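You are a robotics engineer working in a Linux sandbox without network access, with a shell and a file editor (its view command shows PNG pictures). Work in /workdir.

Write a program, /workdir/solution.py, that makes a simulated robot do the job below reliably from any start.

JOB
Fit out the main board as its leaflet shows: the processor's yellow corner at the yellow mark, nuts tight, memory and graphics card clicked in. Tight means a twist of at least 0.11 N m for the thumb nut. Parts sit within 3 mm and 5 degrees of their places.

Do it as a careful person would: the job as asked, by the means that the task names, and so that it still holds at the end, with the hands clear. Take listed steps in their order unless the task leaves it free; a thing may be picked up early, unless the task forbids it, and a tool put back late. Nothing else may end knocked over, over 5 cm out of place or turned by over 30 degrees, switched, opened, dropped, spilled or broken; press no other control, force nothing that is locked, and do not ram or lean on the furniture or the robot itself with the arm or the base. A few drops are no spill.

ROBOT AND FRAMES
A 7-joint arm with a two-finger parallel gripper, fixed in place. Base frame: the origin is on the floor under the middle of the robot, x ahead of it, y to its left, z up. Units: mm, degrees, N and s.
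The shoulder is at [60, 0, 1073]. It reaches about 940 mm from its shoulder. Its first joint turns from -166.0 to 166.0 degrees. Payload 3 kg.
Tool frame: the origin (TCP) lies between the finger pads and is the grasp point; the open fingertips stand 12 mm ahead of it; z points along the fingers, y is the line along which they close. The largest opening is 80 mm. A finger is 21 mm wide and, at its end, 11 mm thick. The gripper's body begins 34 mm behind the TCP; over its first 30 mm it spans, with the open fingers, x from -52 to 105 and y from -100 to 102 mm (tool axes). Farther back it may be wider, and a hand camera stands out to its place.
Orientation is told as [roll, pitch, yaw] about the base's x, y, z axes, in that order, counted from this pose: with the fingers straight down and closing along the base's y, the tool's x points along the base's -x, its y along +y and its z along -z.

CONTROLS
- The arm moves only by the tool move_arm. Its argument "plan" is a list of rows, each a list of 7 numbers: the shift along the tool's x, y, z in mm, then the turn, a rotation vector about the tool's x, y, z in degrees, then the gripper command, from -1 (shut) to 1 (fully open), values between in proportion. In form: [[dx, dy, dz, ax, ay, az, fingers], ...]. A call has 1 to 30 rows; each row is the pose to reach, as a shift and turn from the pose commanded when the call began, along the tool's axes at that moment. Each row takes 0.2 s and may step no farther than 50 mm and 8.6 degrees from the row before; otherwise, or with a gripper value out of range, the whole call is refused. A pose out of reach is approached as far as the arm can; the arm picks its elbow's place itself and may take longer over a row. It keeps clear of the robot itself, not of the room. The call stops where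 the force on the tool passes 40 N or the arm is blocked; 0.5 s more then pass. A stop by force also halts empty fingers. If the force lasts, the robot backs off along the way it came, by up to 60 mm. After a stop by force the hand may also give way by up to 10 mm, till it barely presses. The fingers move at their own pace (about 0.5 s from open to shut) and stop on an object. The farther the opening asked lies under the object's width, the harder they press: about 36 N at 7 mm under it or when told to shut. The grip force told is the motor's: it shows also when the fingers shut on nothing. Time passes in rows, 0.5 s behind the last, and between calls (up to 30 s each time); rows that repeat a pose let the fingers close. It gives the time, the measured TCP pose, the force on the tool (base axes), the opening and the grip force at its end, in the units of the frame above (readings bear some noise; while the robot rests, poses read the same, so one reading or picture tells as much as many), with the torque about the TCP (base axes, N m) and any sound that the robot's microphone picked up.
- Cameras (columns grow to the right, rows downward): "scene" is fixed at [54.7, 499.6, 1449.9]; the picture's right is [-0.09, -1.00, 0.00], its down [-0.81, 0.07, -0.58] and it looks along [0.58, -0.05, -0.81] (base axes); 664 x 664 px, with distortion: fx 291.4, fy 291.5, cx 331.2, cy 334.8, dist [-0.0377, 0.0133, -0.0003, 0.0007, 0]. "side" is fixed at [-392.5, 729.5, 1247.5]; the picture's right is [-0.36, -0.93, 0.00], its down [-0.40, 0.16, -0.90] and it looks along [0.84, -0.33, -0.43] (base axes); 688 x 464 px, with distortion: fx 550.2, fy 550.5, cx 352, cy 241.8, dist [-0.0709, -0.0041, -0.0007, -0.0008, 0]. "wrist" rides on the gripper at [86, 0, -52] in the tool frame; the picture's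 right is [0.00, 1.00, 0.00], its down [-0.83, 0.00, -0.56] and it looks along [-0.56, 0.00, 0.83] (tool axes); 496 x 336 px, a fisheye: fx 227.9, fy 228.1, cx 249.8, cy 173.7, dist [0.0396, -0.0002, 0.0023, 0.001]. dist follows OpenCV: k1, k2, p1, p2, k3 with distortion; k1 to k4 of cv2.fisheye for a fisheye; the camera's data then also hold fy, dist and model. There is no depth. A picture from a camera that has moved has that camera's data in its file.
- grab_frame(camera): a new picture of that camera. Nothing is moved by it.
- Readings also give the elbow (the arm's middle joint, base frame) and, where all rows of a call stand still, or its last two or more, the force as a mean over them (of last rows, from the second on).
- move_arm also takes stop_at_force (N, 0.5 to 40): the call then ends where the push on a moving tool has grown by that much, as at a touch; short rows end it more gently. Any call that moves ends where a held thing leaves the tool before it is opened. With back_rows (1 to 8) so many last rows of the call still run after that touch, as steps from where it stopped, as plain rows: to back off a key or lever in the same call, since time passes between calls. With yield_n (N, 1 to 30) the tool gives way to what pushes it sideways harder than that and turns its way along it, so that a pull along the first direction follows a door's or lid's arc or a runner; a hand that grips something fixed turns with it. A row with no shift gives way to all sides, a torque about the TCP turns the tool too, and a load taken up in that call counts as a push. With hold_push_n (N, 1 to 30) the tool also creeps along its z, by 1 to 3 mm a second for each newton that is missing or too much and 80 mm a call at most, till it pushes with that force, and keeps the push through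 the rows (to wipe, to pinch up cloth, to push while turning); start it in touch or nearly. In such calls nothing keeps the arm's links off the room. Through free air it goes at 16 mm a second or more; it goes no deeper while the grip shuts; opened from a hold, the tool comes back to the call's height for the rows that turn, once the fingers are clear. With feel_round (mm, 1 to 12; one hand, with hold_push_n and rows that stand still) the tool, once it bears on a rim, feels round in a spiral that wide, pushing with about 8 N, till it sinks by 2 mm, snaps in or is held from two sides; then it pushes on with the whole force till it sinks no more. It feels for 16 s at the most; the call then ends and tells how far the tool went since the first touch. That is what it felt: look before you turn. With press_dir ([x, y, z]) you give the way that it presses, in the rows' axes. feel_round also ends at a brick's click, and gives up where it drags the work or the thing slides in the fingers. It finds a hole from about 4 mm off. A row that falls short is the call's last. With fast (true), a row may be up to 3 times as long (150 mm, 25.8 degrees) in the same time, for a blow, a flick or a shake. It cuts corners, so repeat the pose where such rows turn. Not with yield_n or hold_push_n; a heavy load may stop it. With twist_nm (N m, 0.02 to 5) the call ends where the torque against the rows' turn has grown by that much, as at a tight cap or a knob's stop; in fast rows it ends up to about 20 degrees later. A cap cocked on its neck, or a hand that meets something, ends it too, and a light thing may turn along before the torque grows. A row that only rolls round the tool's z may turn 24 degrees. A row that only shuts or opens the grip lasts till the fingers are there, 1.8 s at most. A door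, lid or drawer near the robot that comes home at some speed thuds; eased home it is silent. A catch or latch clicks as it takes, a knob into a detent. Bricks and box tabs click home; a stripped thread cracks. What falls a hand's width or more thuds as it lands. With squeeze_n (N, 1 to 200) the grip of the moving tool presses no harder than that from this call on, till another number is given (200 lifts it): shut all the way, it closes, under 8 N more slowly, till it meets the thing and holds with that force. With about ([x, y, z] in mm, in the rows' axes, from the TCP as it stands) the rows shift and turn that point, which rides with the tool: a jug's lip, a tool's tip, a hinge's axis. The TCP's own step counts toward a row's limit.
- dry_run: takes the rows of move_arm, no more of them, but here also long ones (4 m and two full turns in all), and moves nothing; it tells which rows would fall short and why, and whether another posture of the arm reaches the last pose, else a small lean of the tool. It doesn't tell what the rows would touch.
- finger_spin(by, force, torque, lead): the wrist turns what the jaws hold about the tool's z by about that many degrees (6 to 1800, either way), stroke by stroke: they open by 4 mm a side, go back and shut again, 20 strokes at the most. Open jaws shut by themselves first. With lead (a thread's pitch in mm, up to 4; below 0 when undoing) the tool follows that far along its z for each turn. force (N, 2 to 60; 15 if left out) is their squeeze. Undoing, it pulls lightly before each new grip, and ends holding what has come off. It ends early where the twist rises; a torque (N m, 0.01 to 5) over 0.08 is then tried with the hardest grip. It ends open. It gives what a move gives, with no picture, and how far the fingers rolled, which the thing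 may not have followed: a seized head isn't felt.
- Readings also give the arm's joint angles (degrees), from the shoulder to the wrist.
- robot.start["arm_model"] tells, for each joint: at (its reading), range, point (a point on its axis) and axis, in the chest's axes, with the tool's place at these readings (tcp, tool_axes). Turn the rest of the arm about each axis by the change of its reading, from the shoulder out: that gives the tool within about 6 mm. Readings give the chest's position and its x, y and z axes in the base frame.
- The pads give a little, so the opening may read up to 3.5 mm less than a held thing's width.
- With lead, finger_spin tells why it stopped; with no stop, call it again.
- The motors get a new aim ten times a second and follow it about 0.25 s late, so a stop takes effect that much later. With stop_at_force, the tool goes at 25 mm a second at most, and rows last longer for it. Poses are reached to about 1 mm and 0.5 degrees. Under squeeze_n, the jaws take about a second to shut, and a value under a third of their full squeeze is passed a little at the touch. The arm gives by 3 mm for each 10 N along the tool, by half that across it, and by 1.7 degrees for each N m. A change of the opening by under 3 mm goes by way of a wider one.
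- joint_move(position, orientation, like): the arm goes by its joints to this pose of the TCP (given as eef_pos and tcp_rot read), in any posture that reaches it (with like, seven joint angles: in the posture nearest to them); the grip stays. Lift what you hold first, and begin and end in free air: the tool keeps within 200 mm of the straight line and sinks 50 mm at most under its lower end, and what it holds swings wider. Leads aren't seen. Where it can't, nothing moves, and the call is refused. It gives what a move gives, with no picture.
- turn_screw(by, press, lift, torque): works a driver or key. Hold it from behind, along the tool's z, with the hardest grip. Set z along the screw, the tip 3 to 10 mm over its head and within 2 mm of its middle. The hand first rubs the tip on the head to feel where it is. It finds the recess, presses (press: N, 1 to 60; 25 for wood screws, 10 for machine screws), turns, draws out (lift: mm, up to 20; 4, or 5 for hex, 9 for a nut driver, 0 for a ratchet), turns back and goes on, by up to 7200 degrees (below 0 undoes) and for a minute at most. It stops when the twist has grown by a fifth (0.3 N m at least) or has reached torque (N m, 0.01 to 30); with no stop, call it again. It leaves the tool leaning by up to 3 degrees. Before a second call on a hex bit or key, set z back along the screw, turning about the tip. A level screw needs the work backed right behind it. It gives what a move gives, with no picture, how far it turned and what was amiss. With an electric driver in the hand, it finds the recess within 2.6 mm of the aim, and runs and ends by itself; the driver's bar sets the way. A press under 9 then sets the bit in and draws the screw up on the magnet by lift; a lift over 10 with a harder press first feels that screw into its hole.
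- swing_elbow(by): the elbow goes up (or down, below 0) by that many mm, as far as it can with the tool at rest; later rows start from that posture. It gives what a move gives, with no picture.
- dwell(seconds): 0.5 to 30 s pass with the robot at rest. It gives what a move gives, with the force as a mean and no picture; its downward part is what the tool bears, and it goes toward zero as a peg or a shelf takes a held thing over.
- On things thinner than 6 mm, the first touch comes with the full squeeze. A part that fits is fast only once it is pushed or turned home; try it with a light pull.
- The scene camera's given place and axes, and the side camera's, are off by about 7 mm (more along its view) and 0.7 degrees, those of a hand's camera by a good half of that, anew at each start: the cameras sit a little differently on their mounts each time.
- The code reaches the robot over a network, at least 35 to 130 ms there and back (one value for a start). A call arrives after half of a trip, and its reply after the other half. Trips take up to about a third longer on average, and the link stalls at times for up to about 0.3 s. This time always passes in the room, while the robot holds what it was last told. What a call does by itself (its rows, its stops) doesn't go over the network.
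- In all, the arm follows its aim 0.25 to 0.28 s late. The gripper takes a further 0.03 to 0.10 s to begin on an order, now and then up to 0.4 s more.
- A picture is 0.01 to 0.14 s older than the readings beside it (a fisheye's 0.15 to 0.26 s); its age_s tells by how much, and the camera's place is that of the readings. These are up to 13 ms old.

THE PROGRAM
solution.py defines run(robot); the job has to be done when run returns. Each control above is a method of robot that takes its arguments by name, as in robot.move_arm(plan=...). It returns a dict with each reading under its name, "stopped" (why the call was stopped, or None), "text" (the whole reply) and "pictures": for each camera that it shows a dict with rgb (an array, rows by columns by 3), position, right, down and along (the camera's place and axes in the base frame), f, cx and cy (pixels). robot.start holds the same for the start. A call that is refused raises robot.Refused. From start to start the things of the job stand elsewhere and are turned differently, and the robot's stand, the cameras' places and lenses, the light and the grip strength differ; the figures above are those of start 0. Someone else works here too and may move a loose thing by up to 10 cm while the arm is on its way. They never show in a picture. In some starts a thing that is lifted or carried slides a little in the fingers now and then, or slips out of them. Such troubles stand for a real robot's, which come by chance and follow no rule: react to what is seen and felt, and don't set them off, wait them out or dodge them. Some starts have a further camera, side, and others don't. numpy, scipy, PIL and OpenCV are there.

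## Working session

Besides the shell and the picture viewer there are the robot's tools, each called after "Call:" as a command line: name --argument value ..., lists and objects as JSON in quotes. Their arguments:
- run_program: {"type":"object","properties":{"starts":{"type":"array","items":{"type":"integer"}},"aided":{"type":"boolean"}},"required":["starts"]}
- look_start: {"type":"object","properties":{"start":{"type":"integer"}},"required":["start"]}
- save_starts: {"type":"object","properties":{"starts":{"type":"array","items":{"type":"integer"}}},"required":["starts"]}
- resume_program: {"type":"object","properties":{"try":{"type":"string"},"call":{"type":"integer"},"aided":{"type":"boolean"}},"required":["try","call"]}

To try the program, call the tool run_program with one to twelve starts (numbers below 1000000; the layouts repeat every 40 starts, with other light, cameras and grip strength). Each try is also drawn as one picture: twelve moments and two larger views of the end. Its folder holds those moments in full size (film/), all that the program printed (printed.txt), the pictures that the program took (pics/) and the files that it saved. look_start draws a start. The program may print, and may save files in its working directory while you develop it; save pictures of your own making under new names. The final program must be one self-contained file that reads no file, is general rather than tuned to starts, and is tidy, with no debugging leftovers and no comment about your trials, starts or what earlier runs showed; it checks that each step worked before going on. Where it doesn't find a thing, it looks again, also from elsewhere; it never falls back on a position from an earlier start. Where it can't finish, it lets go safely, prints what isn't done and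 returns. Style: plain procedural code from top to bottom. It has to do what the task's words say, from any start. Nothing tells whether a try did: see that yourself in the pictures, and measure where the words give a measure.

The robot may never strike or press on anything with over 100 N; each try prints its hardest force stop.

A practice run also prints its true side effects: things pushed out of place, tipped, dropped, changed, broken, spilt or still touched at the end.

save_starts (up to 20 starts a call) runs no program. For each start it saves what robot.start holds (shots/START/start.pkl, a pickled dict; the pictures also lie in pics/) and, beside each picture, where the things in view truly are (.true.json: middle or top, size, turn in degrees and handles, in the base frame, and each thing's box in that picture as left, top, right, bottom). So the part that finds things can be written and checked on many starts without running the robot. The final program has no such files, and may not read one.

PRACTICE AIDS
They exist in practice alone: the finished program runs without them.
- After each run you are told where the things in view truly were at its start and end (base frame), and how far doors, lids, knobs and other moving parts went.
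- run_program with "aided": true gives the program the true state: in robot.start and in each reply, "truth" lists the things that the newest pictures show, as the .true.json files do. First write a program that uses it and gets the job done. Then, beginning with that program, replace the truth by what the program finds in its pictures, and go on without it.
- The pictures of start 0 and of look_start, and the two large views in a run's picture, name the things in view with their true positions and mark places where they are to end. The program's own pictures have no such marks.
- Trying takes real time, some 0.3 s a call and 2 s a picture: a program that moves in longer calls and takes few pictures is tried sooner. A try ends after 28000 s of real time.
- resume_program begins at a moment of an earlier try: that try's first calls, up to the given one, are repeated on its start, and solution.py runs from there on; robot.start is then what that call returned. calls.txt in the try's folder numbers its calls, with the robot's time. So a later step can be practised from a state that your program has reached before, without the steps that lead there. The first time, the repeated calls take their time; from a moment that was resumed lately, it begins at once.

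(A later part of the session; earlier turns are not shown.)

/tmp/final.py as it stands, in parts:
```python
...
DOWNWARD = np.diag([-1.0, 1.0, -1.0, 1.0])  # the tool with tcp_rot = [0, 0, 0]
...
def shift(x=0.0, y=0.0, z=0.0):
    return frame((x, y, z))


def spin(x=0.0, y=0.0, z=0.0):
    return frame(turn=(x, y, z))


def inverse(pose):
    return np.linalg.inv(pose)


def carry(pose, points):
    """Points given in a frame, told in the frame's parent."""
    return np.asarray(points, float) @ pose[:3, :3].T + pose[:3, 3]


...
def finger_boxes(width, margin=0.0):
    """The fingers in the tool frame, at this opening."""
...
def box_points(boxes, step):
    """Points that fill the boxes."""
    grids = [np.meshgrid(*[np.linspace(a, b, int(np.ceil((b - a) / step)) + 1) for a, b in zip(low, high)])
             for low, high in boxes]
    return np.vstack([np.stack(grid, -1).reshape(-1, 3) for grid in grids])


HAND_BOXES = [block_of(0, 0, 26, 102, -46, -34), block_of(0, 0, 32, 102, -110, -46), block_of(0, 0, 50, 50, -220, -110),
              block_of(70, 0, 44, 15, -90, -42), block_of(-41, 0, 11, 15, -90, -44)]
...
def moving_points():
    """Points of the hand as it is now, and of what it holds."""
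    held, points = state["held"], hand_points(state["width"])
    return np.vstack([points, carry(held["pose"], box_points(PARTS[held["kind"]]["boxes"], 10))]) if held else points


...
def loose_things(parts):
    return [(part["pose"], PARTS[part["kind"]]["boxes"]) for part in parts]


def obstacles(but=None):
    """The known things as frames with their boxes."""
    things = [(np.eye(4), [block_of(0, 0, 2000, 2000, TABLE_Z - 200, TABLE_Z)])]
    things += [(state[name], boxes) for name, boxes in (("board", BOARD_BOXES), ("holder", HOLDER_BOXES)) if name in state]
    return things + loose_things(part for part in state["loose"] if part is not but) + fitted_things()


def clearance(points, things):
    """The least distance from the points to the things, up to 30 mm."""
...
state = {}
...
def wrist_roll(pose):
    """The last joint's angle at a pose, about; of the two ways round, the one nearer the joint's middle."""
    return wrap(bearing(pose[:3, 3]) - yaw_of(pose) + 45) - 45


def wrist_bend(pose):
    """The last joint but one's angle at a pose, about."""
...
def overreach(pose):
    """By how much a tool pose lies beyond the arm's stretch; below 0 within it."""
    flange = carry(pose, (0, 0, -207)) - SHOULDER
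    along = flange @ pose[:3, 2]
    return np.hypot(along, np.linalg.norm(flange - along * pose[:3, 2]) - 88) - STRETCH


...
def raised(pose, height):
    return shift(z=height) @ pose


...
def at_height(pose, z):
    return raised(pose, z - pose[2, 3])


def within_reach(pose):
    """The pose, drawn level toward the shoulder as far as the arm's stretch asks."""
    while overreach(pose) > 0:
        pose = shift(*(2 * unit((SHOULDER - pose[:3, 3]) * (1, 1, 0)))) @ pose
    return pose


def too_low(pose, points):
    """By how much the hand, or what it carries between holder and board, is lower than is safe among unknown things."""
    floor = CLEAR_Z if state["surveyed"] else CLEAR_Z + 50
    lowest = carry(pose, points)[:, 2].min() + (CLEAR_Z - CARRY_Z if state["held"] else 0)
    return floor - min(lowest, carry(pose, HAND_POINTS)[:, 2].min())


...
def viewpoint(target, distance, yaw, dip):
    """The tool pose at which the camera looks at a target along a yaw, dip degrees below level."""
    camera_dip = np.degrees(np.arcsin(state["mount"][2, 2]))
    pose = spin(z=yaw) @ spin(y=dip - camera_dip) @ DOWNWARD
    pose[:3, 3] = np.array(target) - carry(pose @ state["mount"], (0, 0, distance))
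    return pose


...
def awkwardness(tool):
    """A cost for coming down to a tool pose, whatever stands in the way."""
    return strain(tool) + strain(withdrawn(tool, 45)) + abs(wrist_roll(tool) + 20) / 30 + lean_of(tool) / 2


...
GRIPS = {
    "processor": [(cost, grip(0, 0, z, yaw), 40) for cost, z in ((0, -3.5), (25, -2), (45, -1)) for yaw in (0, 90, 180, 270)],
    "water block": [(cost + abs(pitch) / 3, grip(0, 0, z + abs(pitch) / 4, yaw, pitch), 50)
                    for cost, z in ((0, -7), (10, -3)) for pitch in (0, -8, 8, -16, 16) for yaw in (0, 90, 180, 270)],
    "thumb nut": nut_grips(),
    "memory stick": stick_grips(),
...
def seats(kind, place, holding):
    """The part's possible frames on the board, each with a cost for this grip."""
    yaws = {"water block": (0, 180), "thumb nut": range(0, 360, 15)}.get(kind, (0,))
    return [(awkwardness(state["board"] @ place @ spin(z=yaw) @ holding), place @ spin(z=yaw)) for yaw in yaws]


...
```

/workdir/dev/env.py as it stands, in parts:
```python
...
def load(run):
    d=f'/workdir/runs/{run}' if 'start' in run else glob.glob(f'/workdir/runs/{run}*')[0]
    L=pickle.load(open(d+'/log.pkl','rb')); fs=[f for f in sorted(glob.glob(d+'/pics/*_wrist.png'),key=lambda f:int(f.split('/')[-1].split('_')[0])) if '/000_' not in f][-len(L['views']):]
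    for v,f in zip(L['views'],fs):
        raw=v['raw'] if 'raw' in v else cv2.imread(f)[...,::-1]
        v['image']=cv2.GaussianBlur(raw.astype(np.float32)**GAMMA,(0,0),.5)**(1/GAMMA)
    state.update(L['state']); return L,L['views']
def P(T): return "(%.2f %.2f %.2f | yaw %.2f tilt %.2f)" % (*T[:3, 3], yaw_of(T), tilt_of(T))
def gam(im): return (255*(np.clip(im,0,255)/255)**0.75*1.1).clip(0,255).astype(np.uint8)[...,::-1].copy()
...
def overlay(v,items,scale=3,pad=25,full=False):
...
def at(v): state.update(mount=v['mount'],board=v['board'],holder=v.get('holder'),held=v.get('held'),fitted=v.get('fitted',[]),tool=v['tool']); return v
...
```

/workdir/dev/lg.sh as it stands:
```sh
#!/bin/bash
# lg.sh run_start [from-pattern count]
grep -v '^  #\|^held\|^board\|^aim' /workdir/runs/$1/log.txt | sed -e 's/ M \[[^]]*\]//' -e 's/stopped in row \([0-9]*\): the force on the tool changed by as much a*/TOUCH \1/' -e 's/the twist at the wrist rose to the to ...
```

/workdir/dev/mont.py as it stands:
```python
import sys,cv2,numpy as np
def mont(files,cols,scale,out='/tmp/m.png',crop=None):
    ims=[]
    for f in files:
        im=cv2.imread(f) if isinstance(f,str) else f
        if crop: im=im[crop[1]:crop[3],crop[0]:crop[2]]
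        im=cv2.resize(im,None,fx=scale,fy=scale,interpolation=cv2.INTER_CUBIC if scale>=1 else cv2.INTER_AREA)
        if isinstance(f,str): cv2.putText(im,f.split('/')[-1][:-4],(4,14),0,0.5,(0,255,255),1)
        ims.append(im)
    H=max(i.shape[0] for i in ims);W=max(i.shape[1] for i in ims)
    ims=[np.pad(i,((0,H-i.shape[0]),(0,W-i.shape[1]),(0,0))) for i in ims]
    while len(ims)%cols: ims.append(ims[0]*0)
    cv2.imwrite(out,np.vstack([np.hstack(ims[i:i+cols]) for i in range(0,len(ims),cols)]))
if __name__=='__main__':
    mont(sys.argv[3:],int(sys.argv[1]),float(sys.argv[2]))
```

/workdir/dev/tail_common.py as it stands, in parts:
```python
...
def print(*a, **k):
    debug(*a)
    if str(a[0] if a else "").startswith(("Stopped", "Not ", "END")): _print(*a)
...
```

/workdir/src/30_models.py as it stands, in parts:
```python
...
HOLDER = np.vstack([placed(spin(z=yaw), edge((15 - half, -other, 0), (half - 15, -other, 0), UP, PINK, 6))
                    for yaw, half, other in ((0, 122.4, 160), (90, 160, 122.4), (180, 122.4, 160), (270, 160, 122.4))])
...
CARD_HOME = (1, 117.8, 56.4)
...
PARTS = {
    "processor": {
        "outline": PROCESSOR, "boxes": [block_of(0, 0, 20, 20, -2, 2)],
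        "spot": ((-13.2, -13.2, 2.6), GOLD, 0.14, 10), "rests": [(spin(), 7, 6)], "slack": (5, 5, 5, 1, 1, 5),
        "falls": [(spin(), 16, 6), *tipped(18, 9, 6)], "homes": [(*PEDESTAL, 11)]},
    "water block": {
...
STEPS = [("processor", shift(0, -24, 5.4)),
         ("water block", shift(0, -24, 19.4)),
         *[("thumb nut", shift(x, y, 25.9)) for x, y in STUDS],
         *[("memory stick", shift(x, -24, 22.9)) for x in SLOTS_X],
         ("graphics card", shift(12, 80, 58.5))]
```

```bash
cd /workdir && dev/lg.sh 029_start32 | sed -n '/===== processor/,/===== water/p' | cut -c1-200;  dev/lg.sh 029_start31 | sed -n '/===== processor/,/===== water/p' | cut -c1-200; dev/lg.sh 029_start25 | grep -B8 -A6 STOP | cut -c1-200; dev/lg.sh 029_start27 | grep -B6 -A22 TROUBLE | cut -c1-200
```

```text
===== processor
see processor (337.18 500.07 760.71 | yaw -43.84 tilt 0.27) [0.83] 
grasp processor 5 (0.00 0.00 8.50 | 0.00 180.00 0.00) w 40 52 tool (337.14 500.05 769.21 | yaw -43.84 tilt 0.27)
see processor (336.64 500.89 759.33 | yaw -43.92 tilt 0.57) [0.76] 
shut t 51.8 F [-0.27, -0.12, 0.19] w 38.7 35.8 |  
down (0.35 0.41 2.21 | -0.03 -0.04 -0.26) t 100.8 F [-0.7, 0.0, -0.3] w 38.7 35.9 | TOUCH 6 
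lean (-0.24 -0.47 2.11 | -0.03 -0.04 -0.26) t 102.8 F [-0.76, -0.11, 3.48] w 38.7 35.6 |  
down (-0.02 0.33 2.28 | -0.04 -0.04 -0.26) t 115.4 F [-0.5, 0.5, 0.8] w 38.7 35.8 | TOUCH 5 
lean (-0.58 0.49 2.28 | -0.04 -0.04 -0.26) t 117.3 F [-0.49, 0.16, 3.53] w 38.7 36.2 |  
feel (-0.22 0.65 2.18 | -0.33 -0.04 0.14) t 134.3 F [0.11, 1.69, 6.6] w 38.7 35.5 |  {'the tool went since the first touch': '[-0.1, 0.4, -0.1]'}
down (0.74 0.08 2.25 | 0.26 -0.24 -0.04) t 147.0 F [0.1, 0.6, 1.4] w 38.7 36.0 | TOUCH 6 
lean (0.85 -0.02 2.15 | 0.06 -0.14 -0.04) t 149.0 F [-1.13, -0.75, 3.42] w 38.7 35.8 |  
feel (1.02 -0.71 2.25 | -0.04 -0.04 1.66) t 165.7 F [-0.13, -0.71, 6.33] w 38.7 36.3 |  {'the tool went since the first touch': '[1.0, 0.1, 0.0]'}
down (0.03 0.63 2.18 | -0.25 -0.06 0.26) t 200.3 F [-0.5, 0.3, 1.8] w 38.7 35.8 | TOUCH 5 
lean (0.15 0.54 2.08 | -0.45 -0.06 0.16) t 202.3 F [-1.1, -0.55, 3.72] w 38.7 35.5 |  
feel (-0.31 0.38 2.08 | -0.65 -0.26 -0.44) t 219.1 F [0.73, 0.21, 6.63] w 38.7 35.5 |  {'the tool went since the first touch': '[0.0, -0.5, 0.0]'}
TROUBLE the processor does not go in
 t 220.1 F [0.3, 3.0, 1.1] w 38.7 35.7 |  
down (-0.26 -0.41 2.30 | -0.13 0.03 0.02) t 240.5 F [0.5, 0.2, 0.9] w 38.7 36.1 | TOUCH 5 
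lean (-0.00 -0.54 2.20 | -0.03 -0.07 0.02) t 242.5 F [-0.76, -0.86, 3.88] w 38.7 35.9 |  
down (1.45 -0.34 2.29 | 0.06 -0.05 -0.26) t 273.1 F [-1.1, -0.8, 0.9] w 38.7 36.1 | TOUCH 5 
lean (0.86 -0.10 2.29 | -0.04 -0.05 -0.36) t 275.0 F [-1.19, -0.44, 3.81] w 38.7 35.9 |  
feel (1.02 0.86 2.29 | -0.14 -0.05 0.44) t 291.8 F [0.7, -0.96, 6.65] w 38.7 36.4 |  {'the tool went since the first touch': '[-0.9, 0.7, 0.0]'}
down (-0.38 0.59 2.32 | -0.05 -0.02 0.06) t 302.6 F [0.0, 0.2, 0.4] w 38.7 36.1 | TOUCH 6 
lean (-0.38 0.57 2.22 | -0.25 -0.02 0.06) t 304.6 F [-1.23, -0.42, 3.8] w 38.7 36.4 |  
feel (-0.83 -0.06 2.22 | -0.15 -0.02 -0.34) t 321.4 F [-0.48, 1.22, 6.68] w 38.7 36.1 |  {'the tool went since the first touch': '[0.3, -0.6, 0.1]'}
down (-0.26 0.02 2.30 | 0.10 -0.12 -0.07) t 334.2 F [-0.9, -0.3, 0.1] w 38.7 35.8 | TOUCH 6 
lean (-0.57 0.03 2.30 | -0.00 -0.12 -0.07) t 336.1 F [-0.05, 0.41, 3.1] w 38.7 35.3 |  
   STOP persist/install/set_in/push_down/send stopped in row 3: the force on the tool passed its limit at 40 N (the readings are from after the stop); the commanded pose is now the measured 
feel (0.73 0.87 1.90 | -0.20 -0.02 -0.07) t 338.5 F [-0.92, -0.75, 6.7] w 38.7 35.6 | stopped in row 3: the force on the tool passed its limit at  {'the tool went since the first touch': '[-
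fitted? processor (-0.16 -0.01 0.12 | 0.05 -0.06 -0.24) 0.85
===== water block
===== processor
see processor (310.52 552.59 762.26 | yaw -36.87 tilt 0.18) [0.85] 
grasp processor 4 (0.00 0.00 8.50 | 180.00 -0.00 0.00) w 40 52 tool (310.51 552.57 770.76 | yaw 143.13 tilt 0.18)
see processor (310.30 553.26 761.66 | yaw -36.99 tilt 0.40) [0.83] 
shut t 59.7 F [0.06, 0.0, -0.32] w 39.1 22.3 |  
down (-0.32 0.88 2.42 | -0.03 0.24 -0.20) t 86.6 F [-1.1, -0.5, 1.2] w 39.1 22.4 | TOUCH 5 
   STOP persist/install/set_in/push_down/send stopped in row 4: the force on the tool passed its limit at 40 N (the readings are from after the stop); the commanded pose is now the measured 
lean (0.28 0.67 0.72 | 0.17 -0.16 0.30) t 87.9 F [-0.2, -2.18, 2.78] w 39.1 22.9 | stopped in row 4: the force on the tool passed its limit at  
fitted? processor (-0.01 0.03 0.23 | 0.29 -0.04 0.30) 0.79
===== water block
===== memory stick
see memory stick (218.26 643.04 769.50 | yaw -44.40 tilt 0.03) [0.66, 0.66] 
grasp memory stick 2 (0.00 0.00 12.50 | 127.28 -127.28 -0.00) w 7 19 tool (218.26 643.05 782.00 | yaw 45.60 tilt 0.03)
see memory stick (218.32 643.75 768.97 | yaw -44.90 tilt 0.12) [0.71] 
shut t 1356.9 F [1.23, -0.97, 0.66] w 6.5 20.9 |  
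down (0.24 -0.05 5.23 | 0.08 -0.36 -0.03) t 1373.8 F [0.8, 0.8, -2.1] w 6.5 20.7 | TOUCH 9 
   heard snap t 1376.1
press t 1376.1 F [-2.72, -2.95, 10.44] w 6.5 20.6 |  {'heard': 'snap'}
   STOP persist/install/press_home/push_down/send stopped in row 8: the force on the tool passed its limit at 40 N (the readings are from after the stop); the commanded pose is now the measu
press t 1378.1 F [-4.37, -3.87, 18.61] w 6.8 20.7 | stopped in row 8: the force on the tool passed its limit at  
fitted? memory stick (-0.07 0.04 -0.53 | 0.17 -0.09 -0.04) 0.88
===== graphics card
see graphics card (375.00 660.04 805.33 | yaw -45.03 tilt 0.21) [0.94] 
grasp graphics card 24 (8.00 0.00 36.00 | 180.00 -0.00 0.00) w 37 49 tool (380.59 654.27 841.33 | yaw 134.97 tilt 0.21)
see graphics card (374.88 659.90 805.58 | yaw -45.09 tilt 0.36) [0.92] 
down (0.15 0.38 1.46 | 0.07 -0.09 0.42) t 89.5 F [-0.5, -0.6, 0.9] w 38.8 40.0 | TOUCH 6 
fitted? processor (0.23 0.15 0.49 | 0.08 -0.20 -0.13) 0.76
===== water block
see water block (405.71 553.19 765.37 | yaw -46.23 tilt 9.65) [0.87] 
grasp water block 51 (0.00 0.00 5.00 | 127.28 -127.28 -0.00) w 50 56 tool (405.12 553.79 770.30 | yaw 43.75 tilt 9.65)
see water block (405.69 553.31 765.39 | yaw -46.19 tilt 9.57) [0.89] 
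TROUBLE the hand met something on its way to the water block
 t 109.4 F [0.1, -0.9, 0.6] w 55.7 0.1 | TOUCH 10 
holder (377.37 547.53 749.00 | yaw -45.03 tilt 0.00) 0.52
survey 
   graphics card (460.44 629.87 805.39 | yaw -45.27 tilt 0.59) 0.87 
   thumb nut (170.87 560.96 752.98 | yaw 0.00 tilt 0.03) 0.86 
   thumb nut (119.91 544.06 753.00 | yaw 0.00 tilt 0.04) 0.86 
   water block (406.34 553.31 765.07 | yaw 133.84 tilt 9.55) 0.82 
   thumb nut (245.35 434.75 753.02 | yaw -0.00 tilt 0.01) 0.82 
   memory stick (337.90 577.84 769.48 | yaw -45.05 tilt 0.01) 0.81 
   thumb nut (192.64 454.27 752.99 | yaw 0.00 tilt 0.03) 0.81 
   memory stick (303.46 612.45 769.47 | yaw -45.19 tilt 0.00) 0.79
see water block (405.74 553.00 765.45 | yaw 133.81 tilt 9.68) [0.86] 
grasp water block 56 (0.00 0.00 9.00 | 127.28 127.28 0.00) w 50 56 tool (404.68 554.08 774.33 | yaw 43.79 tilt 9.68)
see water block (405.63 553.54 765.15 | yaw 133.83 tilt 9.42) [0.85] 
shut t 170.3 F [-0.74, 0.62, 12.7] w 49.5 39.9 |  
down (0.04 -0.47 0.32 | 0.08 -0.11 0.13) t 191.9 F [-3.4, -1.2, 4.8] w 49.5 39.6 | TOUCH 14 
fitted? water block (-0.01 -0.28 0.18 | 0.12 0.09 0.16) 0.87
===== thumb nut
see thumb nut (191.16 453.77 752.95 | yaw 0.01 tilt 0.05) [0.81, 0.79] 
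grasp thumb nut 0 (0.00 0.00 7.00 | 127.28 -127.28 -0.00) w 15 27 tool (191.16 453.76 759.95 | yaw 90.01 tilt 0.05)
see thumb nut (191.10 454.02 753.02 | yaw 0.02 tilt 0.13) [0.78, 0.74] 
shut t 221.3 F [0.02, 0.11, 0.25] w 14.5 40.2 |  
```

```bash
cd /workdir && cat > /tmp/a.py <<'E'
exec(open('/workdir/dev/env.py').read())
L,V=load('029_start37')
for v in V:
    if 1225<v['time']<1510: print(v['n'],v['time'],v['tag'],P(v['tool']@DOWNWARD))
v=[v for v in V if v['time']>1240][0]; at(v)
print(P(state['board']))
for kind,place in STEPS[-3:]:
    for c,h,w in GRIPS[kind][:4:(2 if kind=='memory stick' else 1)][:2]:
        t=state['board']@place@h
        print(kind,c,round(seats(kind,place,h)[0][0],1),'over',round(overreach(t)),round(overreach(raised(t,45))),'roll',round(wrist_roll(t)),'bend',round(wrist_bend(t)))
H=v['holder']
for kind,pose in (('memory stick',H@shift(-47.5,-5,20.5)),('graphics card',H@shift(*CARD_HOME))):
    for c,h,w in GRIPS[kind][:4:(2 if kind=='memory stick' else 1)][:2]:
        t=pose@h
        print('pick',kind,c,round(awkwardness(t),1),'over',round(overreach(t)),round(overreach(raised(t,45))),'roll',round(wrist_roll(t)),'bend',round(wrist_bend(t)))
E
python3 /tmp/a.py
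```

```text
61 1232.0 persist/install/tighten/nut_height (652.00 287.80 810.00 | yaw 21.70 tilt 0.14)
62 1235.0 run/persist/install/check_fitted (651.20 288.60 855.30 | yaw 21.70 tilt 0.14)
63 1240.2 take/pick_up/look_closely/look (355.10 586.60 842.10 | yaw 101.79 tilt 5.30)
64 1244.6 install/take/pick_up/reach_for (354.70 592.20 827.30 | yaw 46.98 tilt 9.70)
65 1271.4 persist/install/take/grip_anew (434.50 470.80 782.30 | yaw 46.70 tilt 0.14)
66 1279.0 run/persist/install/set_in (687.30 322.10 835.00 | yaw -97.20 tilt 0.36)
67 1282.1 persist/install/set_in/aim_at (686.90 322.70 820.10 | yaw -97.41 tilt 1.51)
68 1293.9 run/persist/install/check_fitted (685.30 322.40 843.30 | yaw -97.50 tilt 1.22)
69 1301.4 take/pick_up/look_closely/look (320.50 620.70 830.80 | yaw 101.51 tilt 5.20)
70 1306.0 install/take/pick_up/reach_for (317.70 628.20 816.40 | yaw 46.76 tilt 10.20)
71 1357.9 persist/install/take/grip_anew (434.90 470.90 782.20 | yaw 46.80 tilt 0.10)
72 1365.5 run/persist/install/set_in (550.40 338.50 834.10 | yaw -97.70 tilt 0.00)
73 1372.7 persist/install/set_in/aim_at (550.20 340.00 816.50 | yaw -97.70 tilt 1.20)
74 1385.1 run/persist/install/check_fitted (549.40 340.40 842.40 | yaw -97.60 tilt 1.40)
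75 1389.9 take/pick_up/look_closely/look (465.40 649.00 868.10 | yaw 11.60 tilt 5.30)
76 1397.4 install/take/pick_up/reach_for (473.00 685.40 879.40 | yaw 139.30 tilt 8.30)
77 1423.6 persist/install/take/stow_card (474.70 649.70 902.70 | yaw 136.70 tilt 0.20)
78 1455.3 persist/recover/check_board/look (605.40 299.40 925.40 | yaw 29.13 tilt 14.80)
79 1460.1 persist/install/take/stow_card (477.20 648.80 899.60 | yaw 136.20 tilt 0.60)
80 1496.0 persist/recover/check_board/look (607.00 304.20 927.50 | yaw 29.00 tilt 14.91)
(615.18 307.46 766.97 | yaw 172.78 tilt 0.00)
memory stick 0.5 121.6 over -84 -87 roll 124 bend 45
memory stick 20.5 1.2 over -84 -87 roll -56 bend 45
memory stick 0.5 167.0 over -192 -195 roll 132 bend 31
memory stick 20.5 0.9 over -192 -195 roll -48 bend 31
graphics card 0 4.3 over -205 -203 roll -150 bend 37
graphics card 20 1.7 over -218 -217 roll 31 bend 35
pick memory stick 0.5 1.2 over -123 -127 roll 17 bend 37
pick memory stick 20.5 4.8 over -123 -127 roll -163 bend 37
pick graphics card 0 4.0 over -19 -19 roll 101 bend 60
pick graphics card 20 2.0 over -22 -22 roll -80 bend 59
```

```bash
cd /workdir && cat > /tmp/a.py <<'E'
exec(open('/workdir/dev/env.py').read())
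L,V=load('029_start37')
ims=[]
for i in (65,69,70,71,74,75,76,77,79):
    v=at(V[i]); H=v['holder']
    ims.append(cv2.resize(overlay(v,[(HOLDER,H)],scale=2,full=True),None,fx=.5,fy=.5,interpolation=cv2.INTER_AREA))
cv2.imwrite('/tmp/m.png',np.vstack([np.hstack(ims[i:i+3]) for i in (0,3,6)]))
E
python3 /tmp/a.py; tail -n +330 runs/029_start37/calls.txt | head -50 | cut -c1-150
```

```text
330 1365.5 s move_arm
331 1365.6 s grab_frame
332 1368.7 s move_arm
333 1370.7 s move_arm
334 1372.7 s move_arm
335 1372.8 s grab_frame
336 1374.6 s move_arm
337 1376.6 s move_arm
338 1378.8 s move_arm
339 1381.1 s move_arm
340 1382.3 s move_arm
341 1383.3 s move_arm
342 1385.1 s move_arm
343 1385.2 s grab_frame
344 1389.9 s move_arm
345 1390.1 s grab_frame
346 1392.5 s move_arm
347 1397.4 s move_arm
348 1397.5 s grab_frame
349 1399.9 s move_arm
350 1402.1 s move_arm
351 1404.1 s move_arm
352 1406.8 s move_arm
353 1408.8 s move_arm
354 1410.8 s move_arm
355 1412.2 s move_arm
356 1413.9 s move_arm
357 1415.5 s move_arm
358 1417.1 s move_arm
359 1418.7 s move_arm
360 1419.8 s move_arm
361 1421.8 s move_arm
362 1423.6 s move_arm
363 1423.7 s grab_frame
364 1425.6 s move_arm
365 1427.2 s move_arm
366 1429.2 s move_arm
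367 1432.5 s move_arm
368 1449.7 s move_arm
369 1450.6 s move_arm
370 1455.3 s move_arm
371 1455.5 s grab_frame
372 1460.1 s move_arm
373 1460.2 s grab_frame
374 1462.1 s move_arm
375 1463.8 s move_arm
376 1465.8 s move_arm
377 1467.8 s move_arm
378 1469.9 s move_arm
379 1473.2 s move_arm
```

View /tmp/m.png

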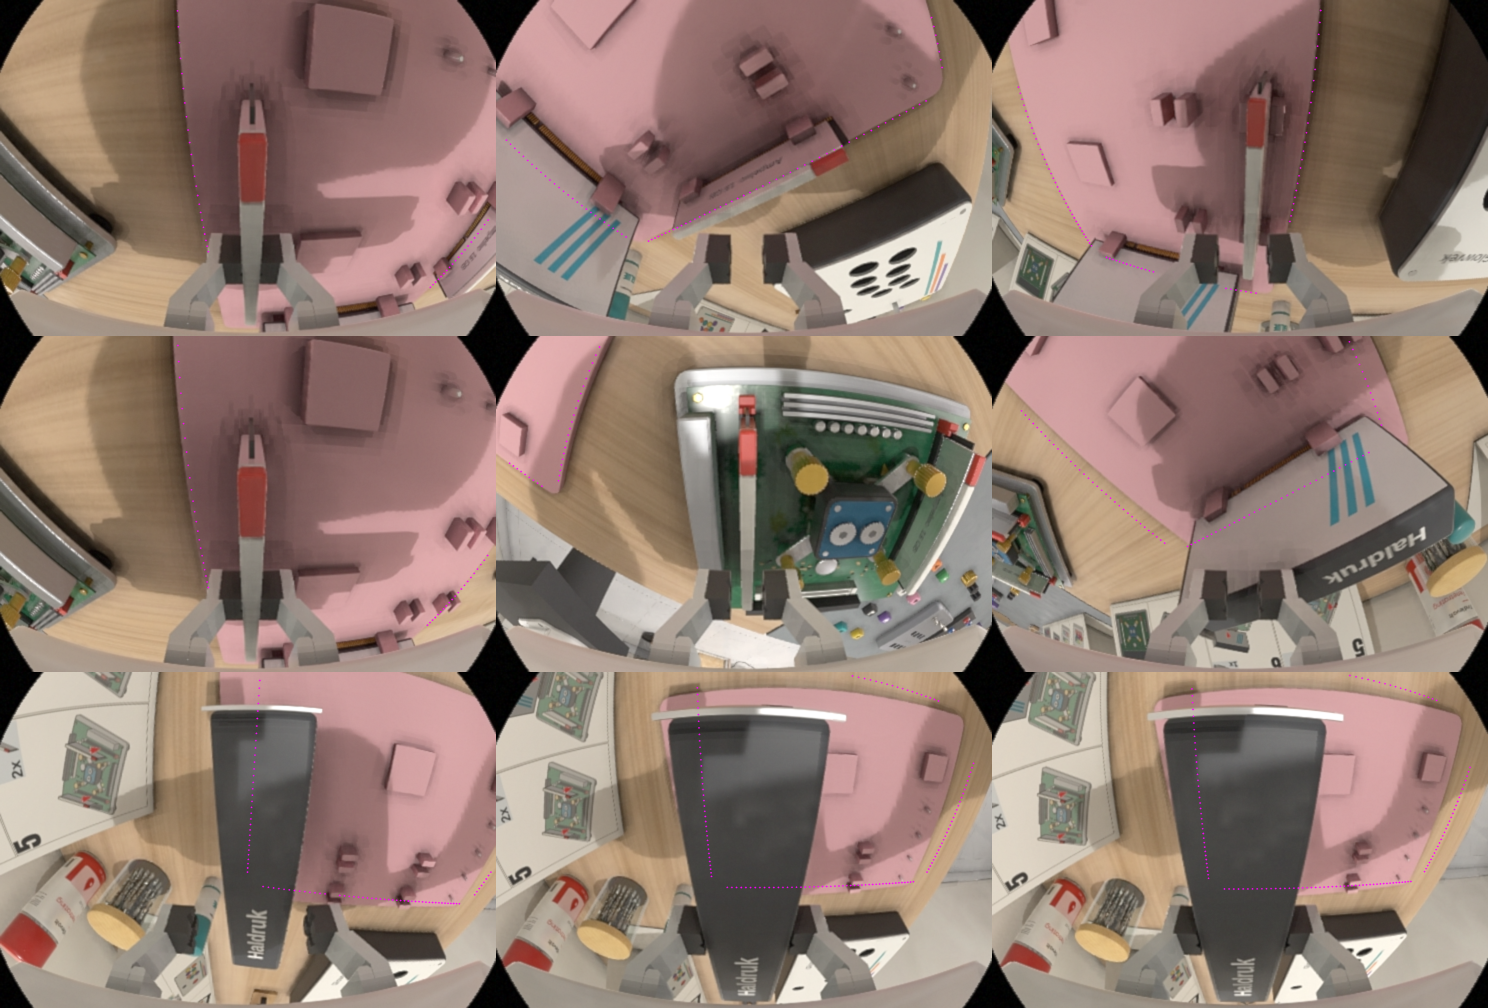

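```bash
cd /workdir && cat > /tmp/a.py <<'E'
exec(open('/workdir/dev/env.py').read())
L,V=load('029_start37')
v=at(V[74]); state['width']=v['width']; state['held']=None; state['surveyed']=True
card=shift(473.17,650.47,804.88)@spin(z=-43.28)
state['loose']=[dict(kind='graphics card',pose=card)]
t=V[75]['tool']; print(t.round(2), V[75]['width'])
print(clearance(carry(t,moving_points()),obstacles()), clearance(carry(t,moving_points()),loose_things(state['loose'])))
m=card[:3,3]
for turn in (55,-55):
    p=within_reach(viewpoint(m,150,-43.28+turn,50)); print(P(p@DOWNWARD))
    while too_low(p, moving_points()) > 0 or clearance(carry(p, moving_points()), obstacles()) < 15: p=within_reach(raised(p,5))
    print(P(p@DOWNWARD))
for r in ('029_start39','029_start34','029_start27','029_start25'):
    L,V=load(r)
    for v in V[-12:]:
        if 'look_closely' in v['tag']: print(r,v['n'],P(v['tool']@DOWNWARD),v['width'])
E
python3 /tmp/a.py; grep -n -B3 -A6 "===== graphics" runs/029_start37/log.txt | cut -c1-150
```

```text
[[ -0.98  -0.2    0.09 465.4 ]
 [ -0.2    0.98   0.02 649.  ]
 [ -0.09   0.    -1.   868.1 ]
 [  0.     0.     0.     1.  ]] 14.4
0.3014124535961855 0.3014124535961855
(466.79 649.33 873.33 | yaw 11.72 tilt 5.23)
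(466.79 649.33 883.33 | yaw 11.72 tilt 5.23)
(472.15 653.47 873.33 | yaw -98.28 tilt 5.23)
(472.15 653.47 883.33 | yaw -98.28 tilt 5.23)
029_start39 74 (307.60 608.30 840.20 | yaw 100.40 tilt 5.70) 14.4
029_start39 81 (452.70 625.40 877.60 | yaw 10.31 tilt 5.90) 14.5
029_start34 71 (490.80 643.10 884.90 | yaw 13.57 tilt 5.61) 38.5
029_start27 70 (305.20 603.10 836.10 | yaw 99.79 tilt 5.50) 14.1
029_start27 76 (449.90 626.80 877.80 | yaw 10.13 tilt 5.02) 14.5
029_start25 71 (372.30 659.60 884.10 | yaw 10.37 tilt 6.11) 14.9
297-  #74 t=1385
298-board (0.00 -0.51 0.01 | 0.00 0.00 0.19) 0.77
299-fitted? memory stick (0.06 0.05 -0.56 | 0.04 0.01 -0.16) 0.88
300:===== graphics card
301-  #75 t=1390
302-see graphics card (473.82 685.03 804.76 | yaw -40.56 tilt 0.22) [0.07, 0.89] 
303-grasp graphics card 64 (-0.00 -0.63 44.28 | -172.00 0.00 -0.00) w 39 51 tool (473.32 684.41 849.04 | yaw 139.44 tilt 8.22)
304-  #76 t=1397
305-see graphics card (474.01 685.35 804.70 | yaw -40.21 tilt 0.35) [0.9] 
306-scoop t 1412.2 F [-0.07, -0.05, -0.08] M [-0.01, 0.02, -0.02] w 39.4 16.5 |  
```

```bash
cd /workdir && python3 - <<'E'
import glob,re,numpy as np,collections
tot=collections.Counter(); 
for f in sorted(glob.glob('runs/*/log.txt')):
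    if int(f.split('/')[1][:3])<15: continue
    kind=None; ev=[]; lifts=collections.Counter(); tshut=0; big=False
    for l in open(f):
        m=re.match(r'grasp (processor|water block|thumb nut|memory stick|graphics card)',l)
        if m: kind=m[1]
        m=re.match(r'shut t ([\d.]+).* w ([\d.]+)',l)
        if m and float(m[2])>3: lifts[kind]+=1; tshut=float(m[1]); big=False
        m=re.match(r' t ([\d.]+) F.*held thing left',l)
        if m: ev.append((kind,'DROP',round(float(m[1])-tshut,1)))
        m=re.match(r'held \((\S+) (\S+) (\S+) ',l)
        if m and abs(float(m[3]))>2.2 and not big: ev.append((kind,'slide',float(m[3]))); big=True
    if ev:
        print(f.split('/')[1],sum(lifts.values()),' '.join(f'{k[:5]}:{e}({x})' for k,e,x in ev))
        for k,n in lifts.items(): tot[k,'lifts in slip runs']+=n
        for k,e,x in ev: tot[k,e]+=1
    else: tot['clean runs','']+= sum(lifts.values())>=9
for k in sorted(tot,key=str): print(k,tot[k])
E
```

```text
016_start33 5 proce:slide(-2.42) water:slide(4.02)
017_start33 14 water:slide(3.86) memor:slide(-5.39) memor:slide(-2.95) graph:slide(3.73)
018_start0 9 memor:slide(-3.41) memor:slide(3.41)
019_start26 6 proce:DROP(3.7)
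020_start11 6 water:slide(5.29) thumb:DROP(2.3)
020_start16 14 water:slide(5.02) thumb:DROP(4.8) graph:slide(7.45)
020_start26 9 proce:DROP(9.6) proce:DROP(22.4) thumb:DROP(6.3) thumb:DROP(5.2)
020_start35 10 thumb:slide(2.59) graph:slide(3.14)
020_start4 8 memor:DROP(5.2)
020_start5 9 graph:slide(3.49)
020_start6 13 thumb:DROP(2.3) thumb:DROP(5.3) thumb:DROP(5.1)
021_start35 7 memor:DROP(28.6) graph:slide(7.42)
021_start7 4 memor:slide(-4.02)
022_start11 10 thumb:slide(11.68) memor:DROP(2.5) graph:slide(2.63)
022_start16 15 thumb:DROP(4.2)
022_start26 10 memor:slide(9.63)
022_start33 12 proce:DROP(2.9) proce:DROP(6.5) thumb:DROP(5.0)
022_start35 10 thumb:slide(9.48)
022_start4 2 proce:DROP(4.8) proce:DROP(4.1)
022_start7 10 proce:DROP(1.1)
022_start8 13 proce:DROP(1.1)
026_start1 3 water:slide(4.24)
027_start1 6 memor:slide(14.83)
028_start10 11 graph:DROP(3.2)
028_start14 12 memor:DROP(4.0)
028_start19 10 thumb:DROP(4.6) graph:slide(15.45)
028_start20 11 thumb:DROP(5.3) thumb:DROP(5.7)
028_start21 10 thumb:DROP(6.6)
028_start9 12 proce:slide(2.92) thumb:DROP(5.1) thumb:DROP(4.3) thumb:DROP(4.8) graph:slide(15.27)
029_start23 11 water:DROP(4.0) water:slide(2.44) thumb:DROP(6.6) memor:slide(4.2) graph:slide(6.69)
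029_start27 9 graph:slide(7.54)
029_start31 11 memor:slide(-2.58)
029_start37 11 memor:slide(2.96)
029_start39 10 proce:DROP(8.7) memor:slide(3.17) graph:slide(3.72)
('clean runs', '') 20
('graphics card', 'DROP') 1
('graphics card', 'lifts in slip runs') 29
('graphics card', 'slide') 11
('memory stick', 'DROP') 4
('memory stick', 'lifts in slip runs') 68
('memory stick', 'slide') 11
('processor', 'DROP') 10
('processor', 'lifts in slip runs') 42
('processor', 'slide') 2
('thumb nut', 'DROP') 17
('thumb nut', 'lifts in slip runs') 152
('thumb nut', 'slide') 3
('water block', 'DROP') 1
('water block', 'lifts in slip runs') 32
('water block', 'slide') 6
```

```bash
cd /workdir && dev/lg.sh 028_start10 | sed -n '/===== graphics/,$p' | cut -c1-220; for r in 028_start19 028_start9 029_start27; do sed -n '/===== graphics/,$p' runs/$r/log.txt | grep "held\|slid\|shut\|^down\|aim" | cut -c1-120; echo; done
```

```text
===== graphics card
holder (462.66 578.27 748.99 | yaw -44.34 tilt 0.00) 0.66
drag holder [-31.4  -32.23   0.  ] 30 19
dragged t 1535.8 F [3.52, 3.18, 0.61] w 29.9 21.9 |  
see graphics card (518.31 629.39 805.33 | yaw -45.32 tilt 0.16) [0.95] 
grasp graphics card 7 (-8.00 0.00 36.00 | 0.00 180.00 0.00) w 37 49 tool (512.71 634.98 841.35 | yaw -45.32 tilt 0.16)
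see graphics card (518.20 629.32 805.53 | yaw -45.28 tilt 0.27) [0.93] 
shut t 1556.0 F [-0.13, -0.19, 0.45] w 36.9 21.7 |  
   STOP set_in/travel/follow/<genexpr>/send stopped in row 3: the held thing left the tool; the commanded pose is now the measured one 1, the hardest at 40 N t 1559.2 [2.4, -0.7, -0.5] [517.
TROUBLE the arm was stopped on its way
 t 1559.2 F [2.4, -0.7, -0.5] w 0.2 17.5 | stopped in row 3: the held thing left the tool; the commande 
holder (433.94 548.17 748.99 | yaw -45.21 tilt 0.00) 0.6
survey 
   graphics card (517.48 630.69 805.67 | yaw -45.45 tilt 0.68) 0.81
see graphics card (517.39 630.21 805.44 | yaw -45.20 tilt 0.25) [0.95] 
grasp graphics card 7 (-8.00 0.00 36.00 | 0.00 180.00 0.00) w 37 49 tool (511.71 635.74 841.46 | yaw -45.20 tilt 0.25)
see graphics card (517.34 630.13 805.53 | yaw -45.30 tilt 0.26) [0.93] 
shut t 1598.6 F [0.08, -0.12, 0.24] w 36.8 21.6 |  
down (0.16 0.11 1.44 | 0.04 -0.04 0.08) t 1610.5 F [0.4, 0.1, -2.4] w 36.8 22.6 | TOUCH 14 
   heard snap t 1612.7
press (0.86 0.41 0.13 | 0.14 0.06 0.08) t 1612.7 F [-1.66, -1.87, 8.51] w 36.8 22.0 |  {'heard': 'snap'}
press (0.93 0.49 0.15 | 0.24 -0.04 0.18) t 1614.9 F [-4.81, -4.4, 16.82] w 36.8 22.2 |  
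fitted? graphics card (0.02 0.28 -0.00 | -0.03 0.28 0.01) 0.9
holder (433.85 547.73 748.98 | yaw -45.18 tilt 0.00) 0.68
drag holder [30.2 30.  -0. ] 30 19
dragged t 1646.1 F [-0.54, -0.49, -1.97] w 29.8 21.6 |  
END real 1299 cpu 63 {'grab_frame': (106, 125), 'move_arm': (359, 499), 'finger_spin': (17, 598)} fitted 9
shut t 1447.5 F [-0.28, 0.03, 0.18] M [-0.02, -0.01, -0.01] w 37.0 22.7 |  
slid? 0.04 0.45
held (0.47 0.13 15.45 | -0.05 2.26 -0.47) 0.45
slid? 0.44 0.83
held (0.49 0.53 1.97 | -0.03 -2.07 0.60) 0.83
aim (0.37 1.36 12.99 | 0.27 -2.09 -0.08)
held (0.04 0.01 -0.05 | 0.02 -0.01 0.01) 0.88
aim (-0.10 0.25 14.50 | 0.17 0.10 -0.01)
down (0.91 0.36 0.01 | 0.36 -0.00 -0.01) t 1470.2 F [-0.4, -3.5, -3.8] M [0.24, -0.39, 0.04] w 37.1 23.2 | stopped in ro

shut t 1427.7 F [0.31, 0.26, -0.03] M [-0.02, 0.03, -0.02] w 36.9 30.2 |  
slid? 0.09 0.79
held (0.76 0.12 15.27 | 0.03 -0.09 -0.07) 0.79
held (0.02 0.04 -0.06 | 0.03 0.01 -0.01) 0.82
aim (0.46 0.19 14.01 | 0.07 -0.02 -0.36)
down (0.39 -0.18 6.60 | 0.07 -0.12 -0.36) t 1447.7 F [-0.6, -0.3, -3.0] M [-0.05, -0.05, 0.01] w 36.8 30.1 | stopped in 
held (-0.02 -0.01 0.01 | 0.00 0.02 0.01) 0.79
aim (-0.11 0.35 13.84 | 0.07 0.25 0.02)
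down (-0.06 0.36 1.02 | 0.17 0.15 -0.08) t 1462.5 F [-0.6, 0.1, -3.6] M [0.07, -0.06, -0.01] w 36.8 29.9 | stopped in ro

shut t 1268.4 F [-0.3, -0.56, 0.2] M [0.01, -0.04, -0.03] w 37.3 39.8 |  
slid? 0.12 0.77
held (-0.19 0.62 7.54 | -0.08 1.37 0.34) 0.77
held (-0.06 0.03 0.06 | -0.06 -0.02 -0.00) 0.78
aim (0.06 -0.15 13.60 | 0.12 0.22 0.06)
down (0.04 0.49 1.02 | 0.22 0.12 -0.04) t 1281.2 F [0.3, -0.5, -1.4] M [0.01, 0.0, -0.02] w 37.0 39.6 | stopped in row 1
```

```bash
cd /workdir && cat > /tmp/a.py <<'E'
exec(open('/workdir/dev/env.py').read())
ims=[]
for r,t0,t1 in (('029_start37',76,180),('029_start27',92,171)):
    L,V=load(r)
    for v in V:
        if t0<v['time']<t1 and ('reach_for' in v['tag'] or 'look_closely' in v['tag']):
            print(r,v['n'],v['time'],v['tag'],P(v['tool']@DOWNWARD)); ims.append(gam(v['image']))
ims=ims[:2]+ims[3:4]+ims[6:8]+ims[9:10]
cv2.imwrite('/tmp/m.png',np.vstack([np.hstack(ims[i:i+3]) for i in (0,3)]))
E
python3 /tmp/a.py
```

```text
029_start37 12 81.3 take/pick_up/look_closely/look (465.80 510.40 845.80 | yaw 107.18 tilt 5.50)
029_start37 13 84.7 install/take/pick_up/reach_for (464.70 518.10 815.20 | yaw 98.34 tilt 4.92)
029_start37 17 119.3 take/pick_up/look_closely/look (465.80 511.50 845.40 | yaw 107.34 tilt 4.93)
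029_start37 18 123.1 install/take/pick_up/reach_for (463.70 517.00 818.50 | yaw 98.49 tilt 5.83)
029_start37 22 160.6 take/pick_up/look_closely/look (465.30 512.80 845.90 | yaw 107.35 tilt 5.04)
029_start37 23 166.7 install/take/pick_up/reach_for (459.90 516.20 817.00 | yaw 7.83 tilt 12.10)
029_start27 12 96.9 take/pick_up/look_closely/look (410.50 544.50 848.00 | yaw 112.81 tilt 5.70)
029_start27 13 102.5 install/take/pick_up/reach_for (405.80 553.90 815.90 | yaw 43.58 tilt 9.60)
029_start27 17 146.9 take/pick_up/look_closely/look (409.20 542.90 848.80 | yaw 113.10 tilt 5.40)
029_start27 18 152.4 install/take/pick_up/reach_for (404.50 552.60 819.10 | yaw 43.92 tilt 9.60)
```

View /tmp/m.png

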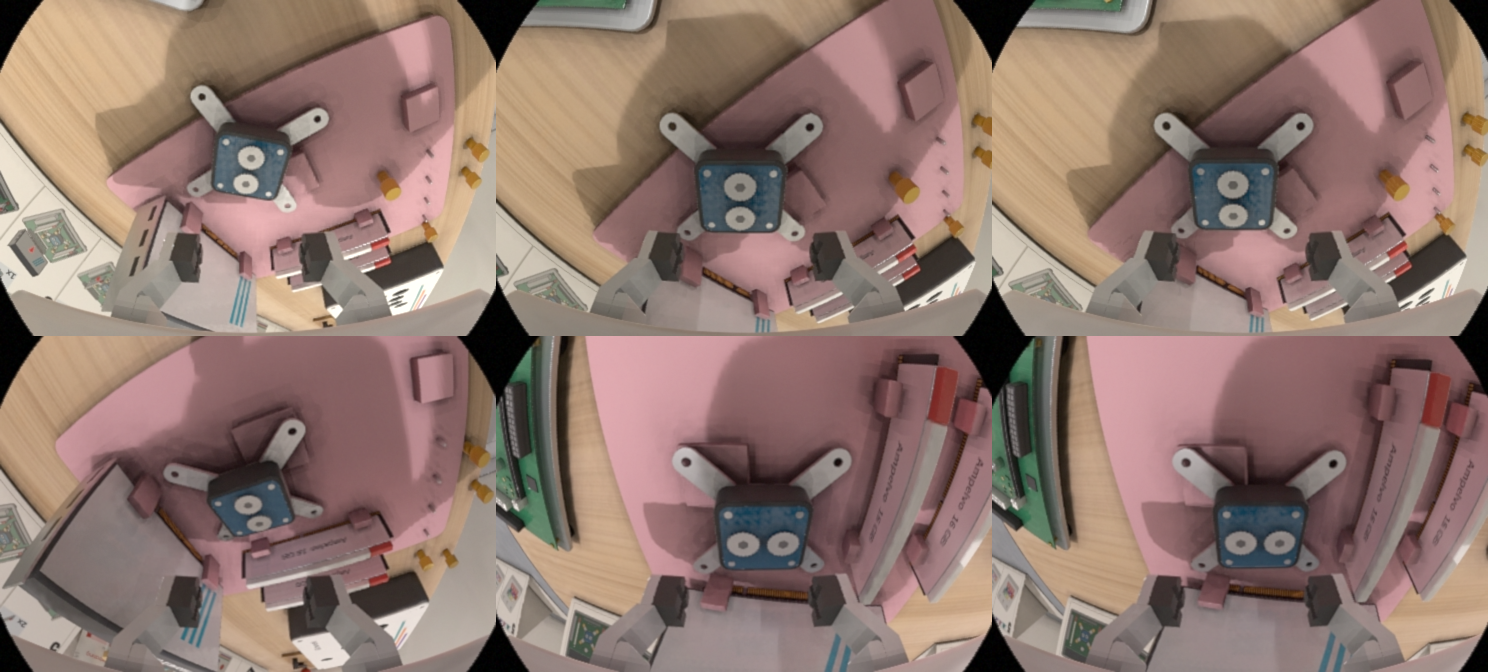

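```bash
cd /workdir && cat > /tmp/a.py <<'E'
exec(open('/workdir/dev/env.py').read())
def rep(r,n,zs,card,sticks):
    L,V=load(r); v=at(V[n]); t=v['tool']
    for z in zs:
        T=at_height(t,z)
        for name,pose,kind in [('card',card,'graphics card')]+[('stick',s,'memory stick') for s in sticks]:
            pts=carry(inverse(T)@pose,box_points(PARTS[kind]['boxes'],3))
            d=[clearance(p[None],[(np.eye(4),HAND_BOXES+finger_boxes(v['width']))]) for p in pts[(np.abs(pts[:,0])<130)&(np.abs(pts[:,1])<130)&((pts[:,2]<pts[:,2].min()+25))][::3]]
            q=pts[(np.abs(pts[:,0])<130)&(np.abs(pts[:,1])<130)&((pts[:,2]<pts[:,2].min()+25))][::3]
            if len(d): print(r,n,z,name,round(min(d),1),q[np.argmin(d)].round(0), 'min|x| pt',q[np.abs(q[:,0]).argmin()].round(0))
card=shift(473.9,649.8,805.3)@spin(z=-43.4)
rep('029_start37',13,(797,),card,[shift(354,593.5,769.5)@spin(z=-43.4)])
rep('029_start37',18,(793,),card,[shift(354,593.5,769.5)@spin(z=-43.4)])
rep('029_start27',13,(774,),shift(459.5,630.5,805.4)@spin(z=-45.1),[shift(338.5,577.5,769.5)@spin(z=-45)])
E
python3 /tmp/a.py; grep -n "TROUBLE the hand" -A1 runs/029_start37/log.txt runs/029_start27/log.txt | cut -c1-200; grep -o "spans[^.]*" start0/*.txt start0/*/*.json 2>/dev/null | head -2; ls start0
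```

```text
029_start37 13 797 card 16.4 [-48. -61. -67.] min|x| pt [-48. -61. -67.]
029_start37 13 797 stick 30.0 [-64. 129.  30.] min|x| pt [-62. 129.  21.]
029_start37 18 793 card 16.6 [-49. -61. -77.] min|x| pt [-49. -61. -77.]
029_start37 18 793 stick 30.0 [-62. 129.  25.] min|x| pt [-62. 129.  25.]
029_start27 13 774 card 21.1 [-73.  15. -82.] min|x| pt [-71.  92. -74.]
029_start27 13 774 stick 3.3 [ 10.  58. -20.] min|x| pt [  1.  58. -20.]
runs/029_start37/log.txt:46:TROUBLE the hand met something on its way to the water block
runs/029_start37/log.txt-47- t 88.4 F [-0.5, -1.6, 1.2] M [0.12, -0.06, -0.01] w 62.1 0.1 | stopped in row 4: the force on the tool changed by as much a 
--
runs/029_start37/log.txt:67:TROUBLE the hand met something on its way to the water block
runs/029_start37/log.txt-68- t 129.4 F [-0.2, -0.9, -0.2] M [0.08, -0.01, -0.05] w 61.8 0.0 | stopped in row 6: the force on the tool changed by as much a 
--
runs/029_start27/log.txt:44:TROUBLE the hand met something on its way to the water block
runs/029_start27/log.txt-45- t 109.4 F [0.1, -0.9, 0.6] M [0.08, 0.03, -0.04] w 55.7 0.1 | stopped in row 10: the force on the tool changed by as much  
pics
```

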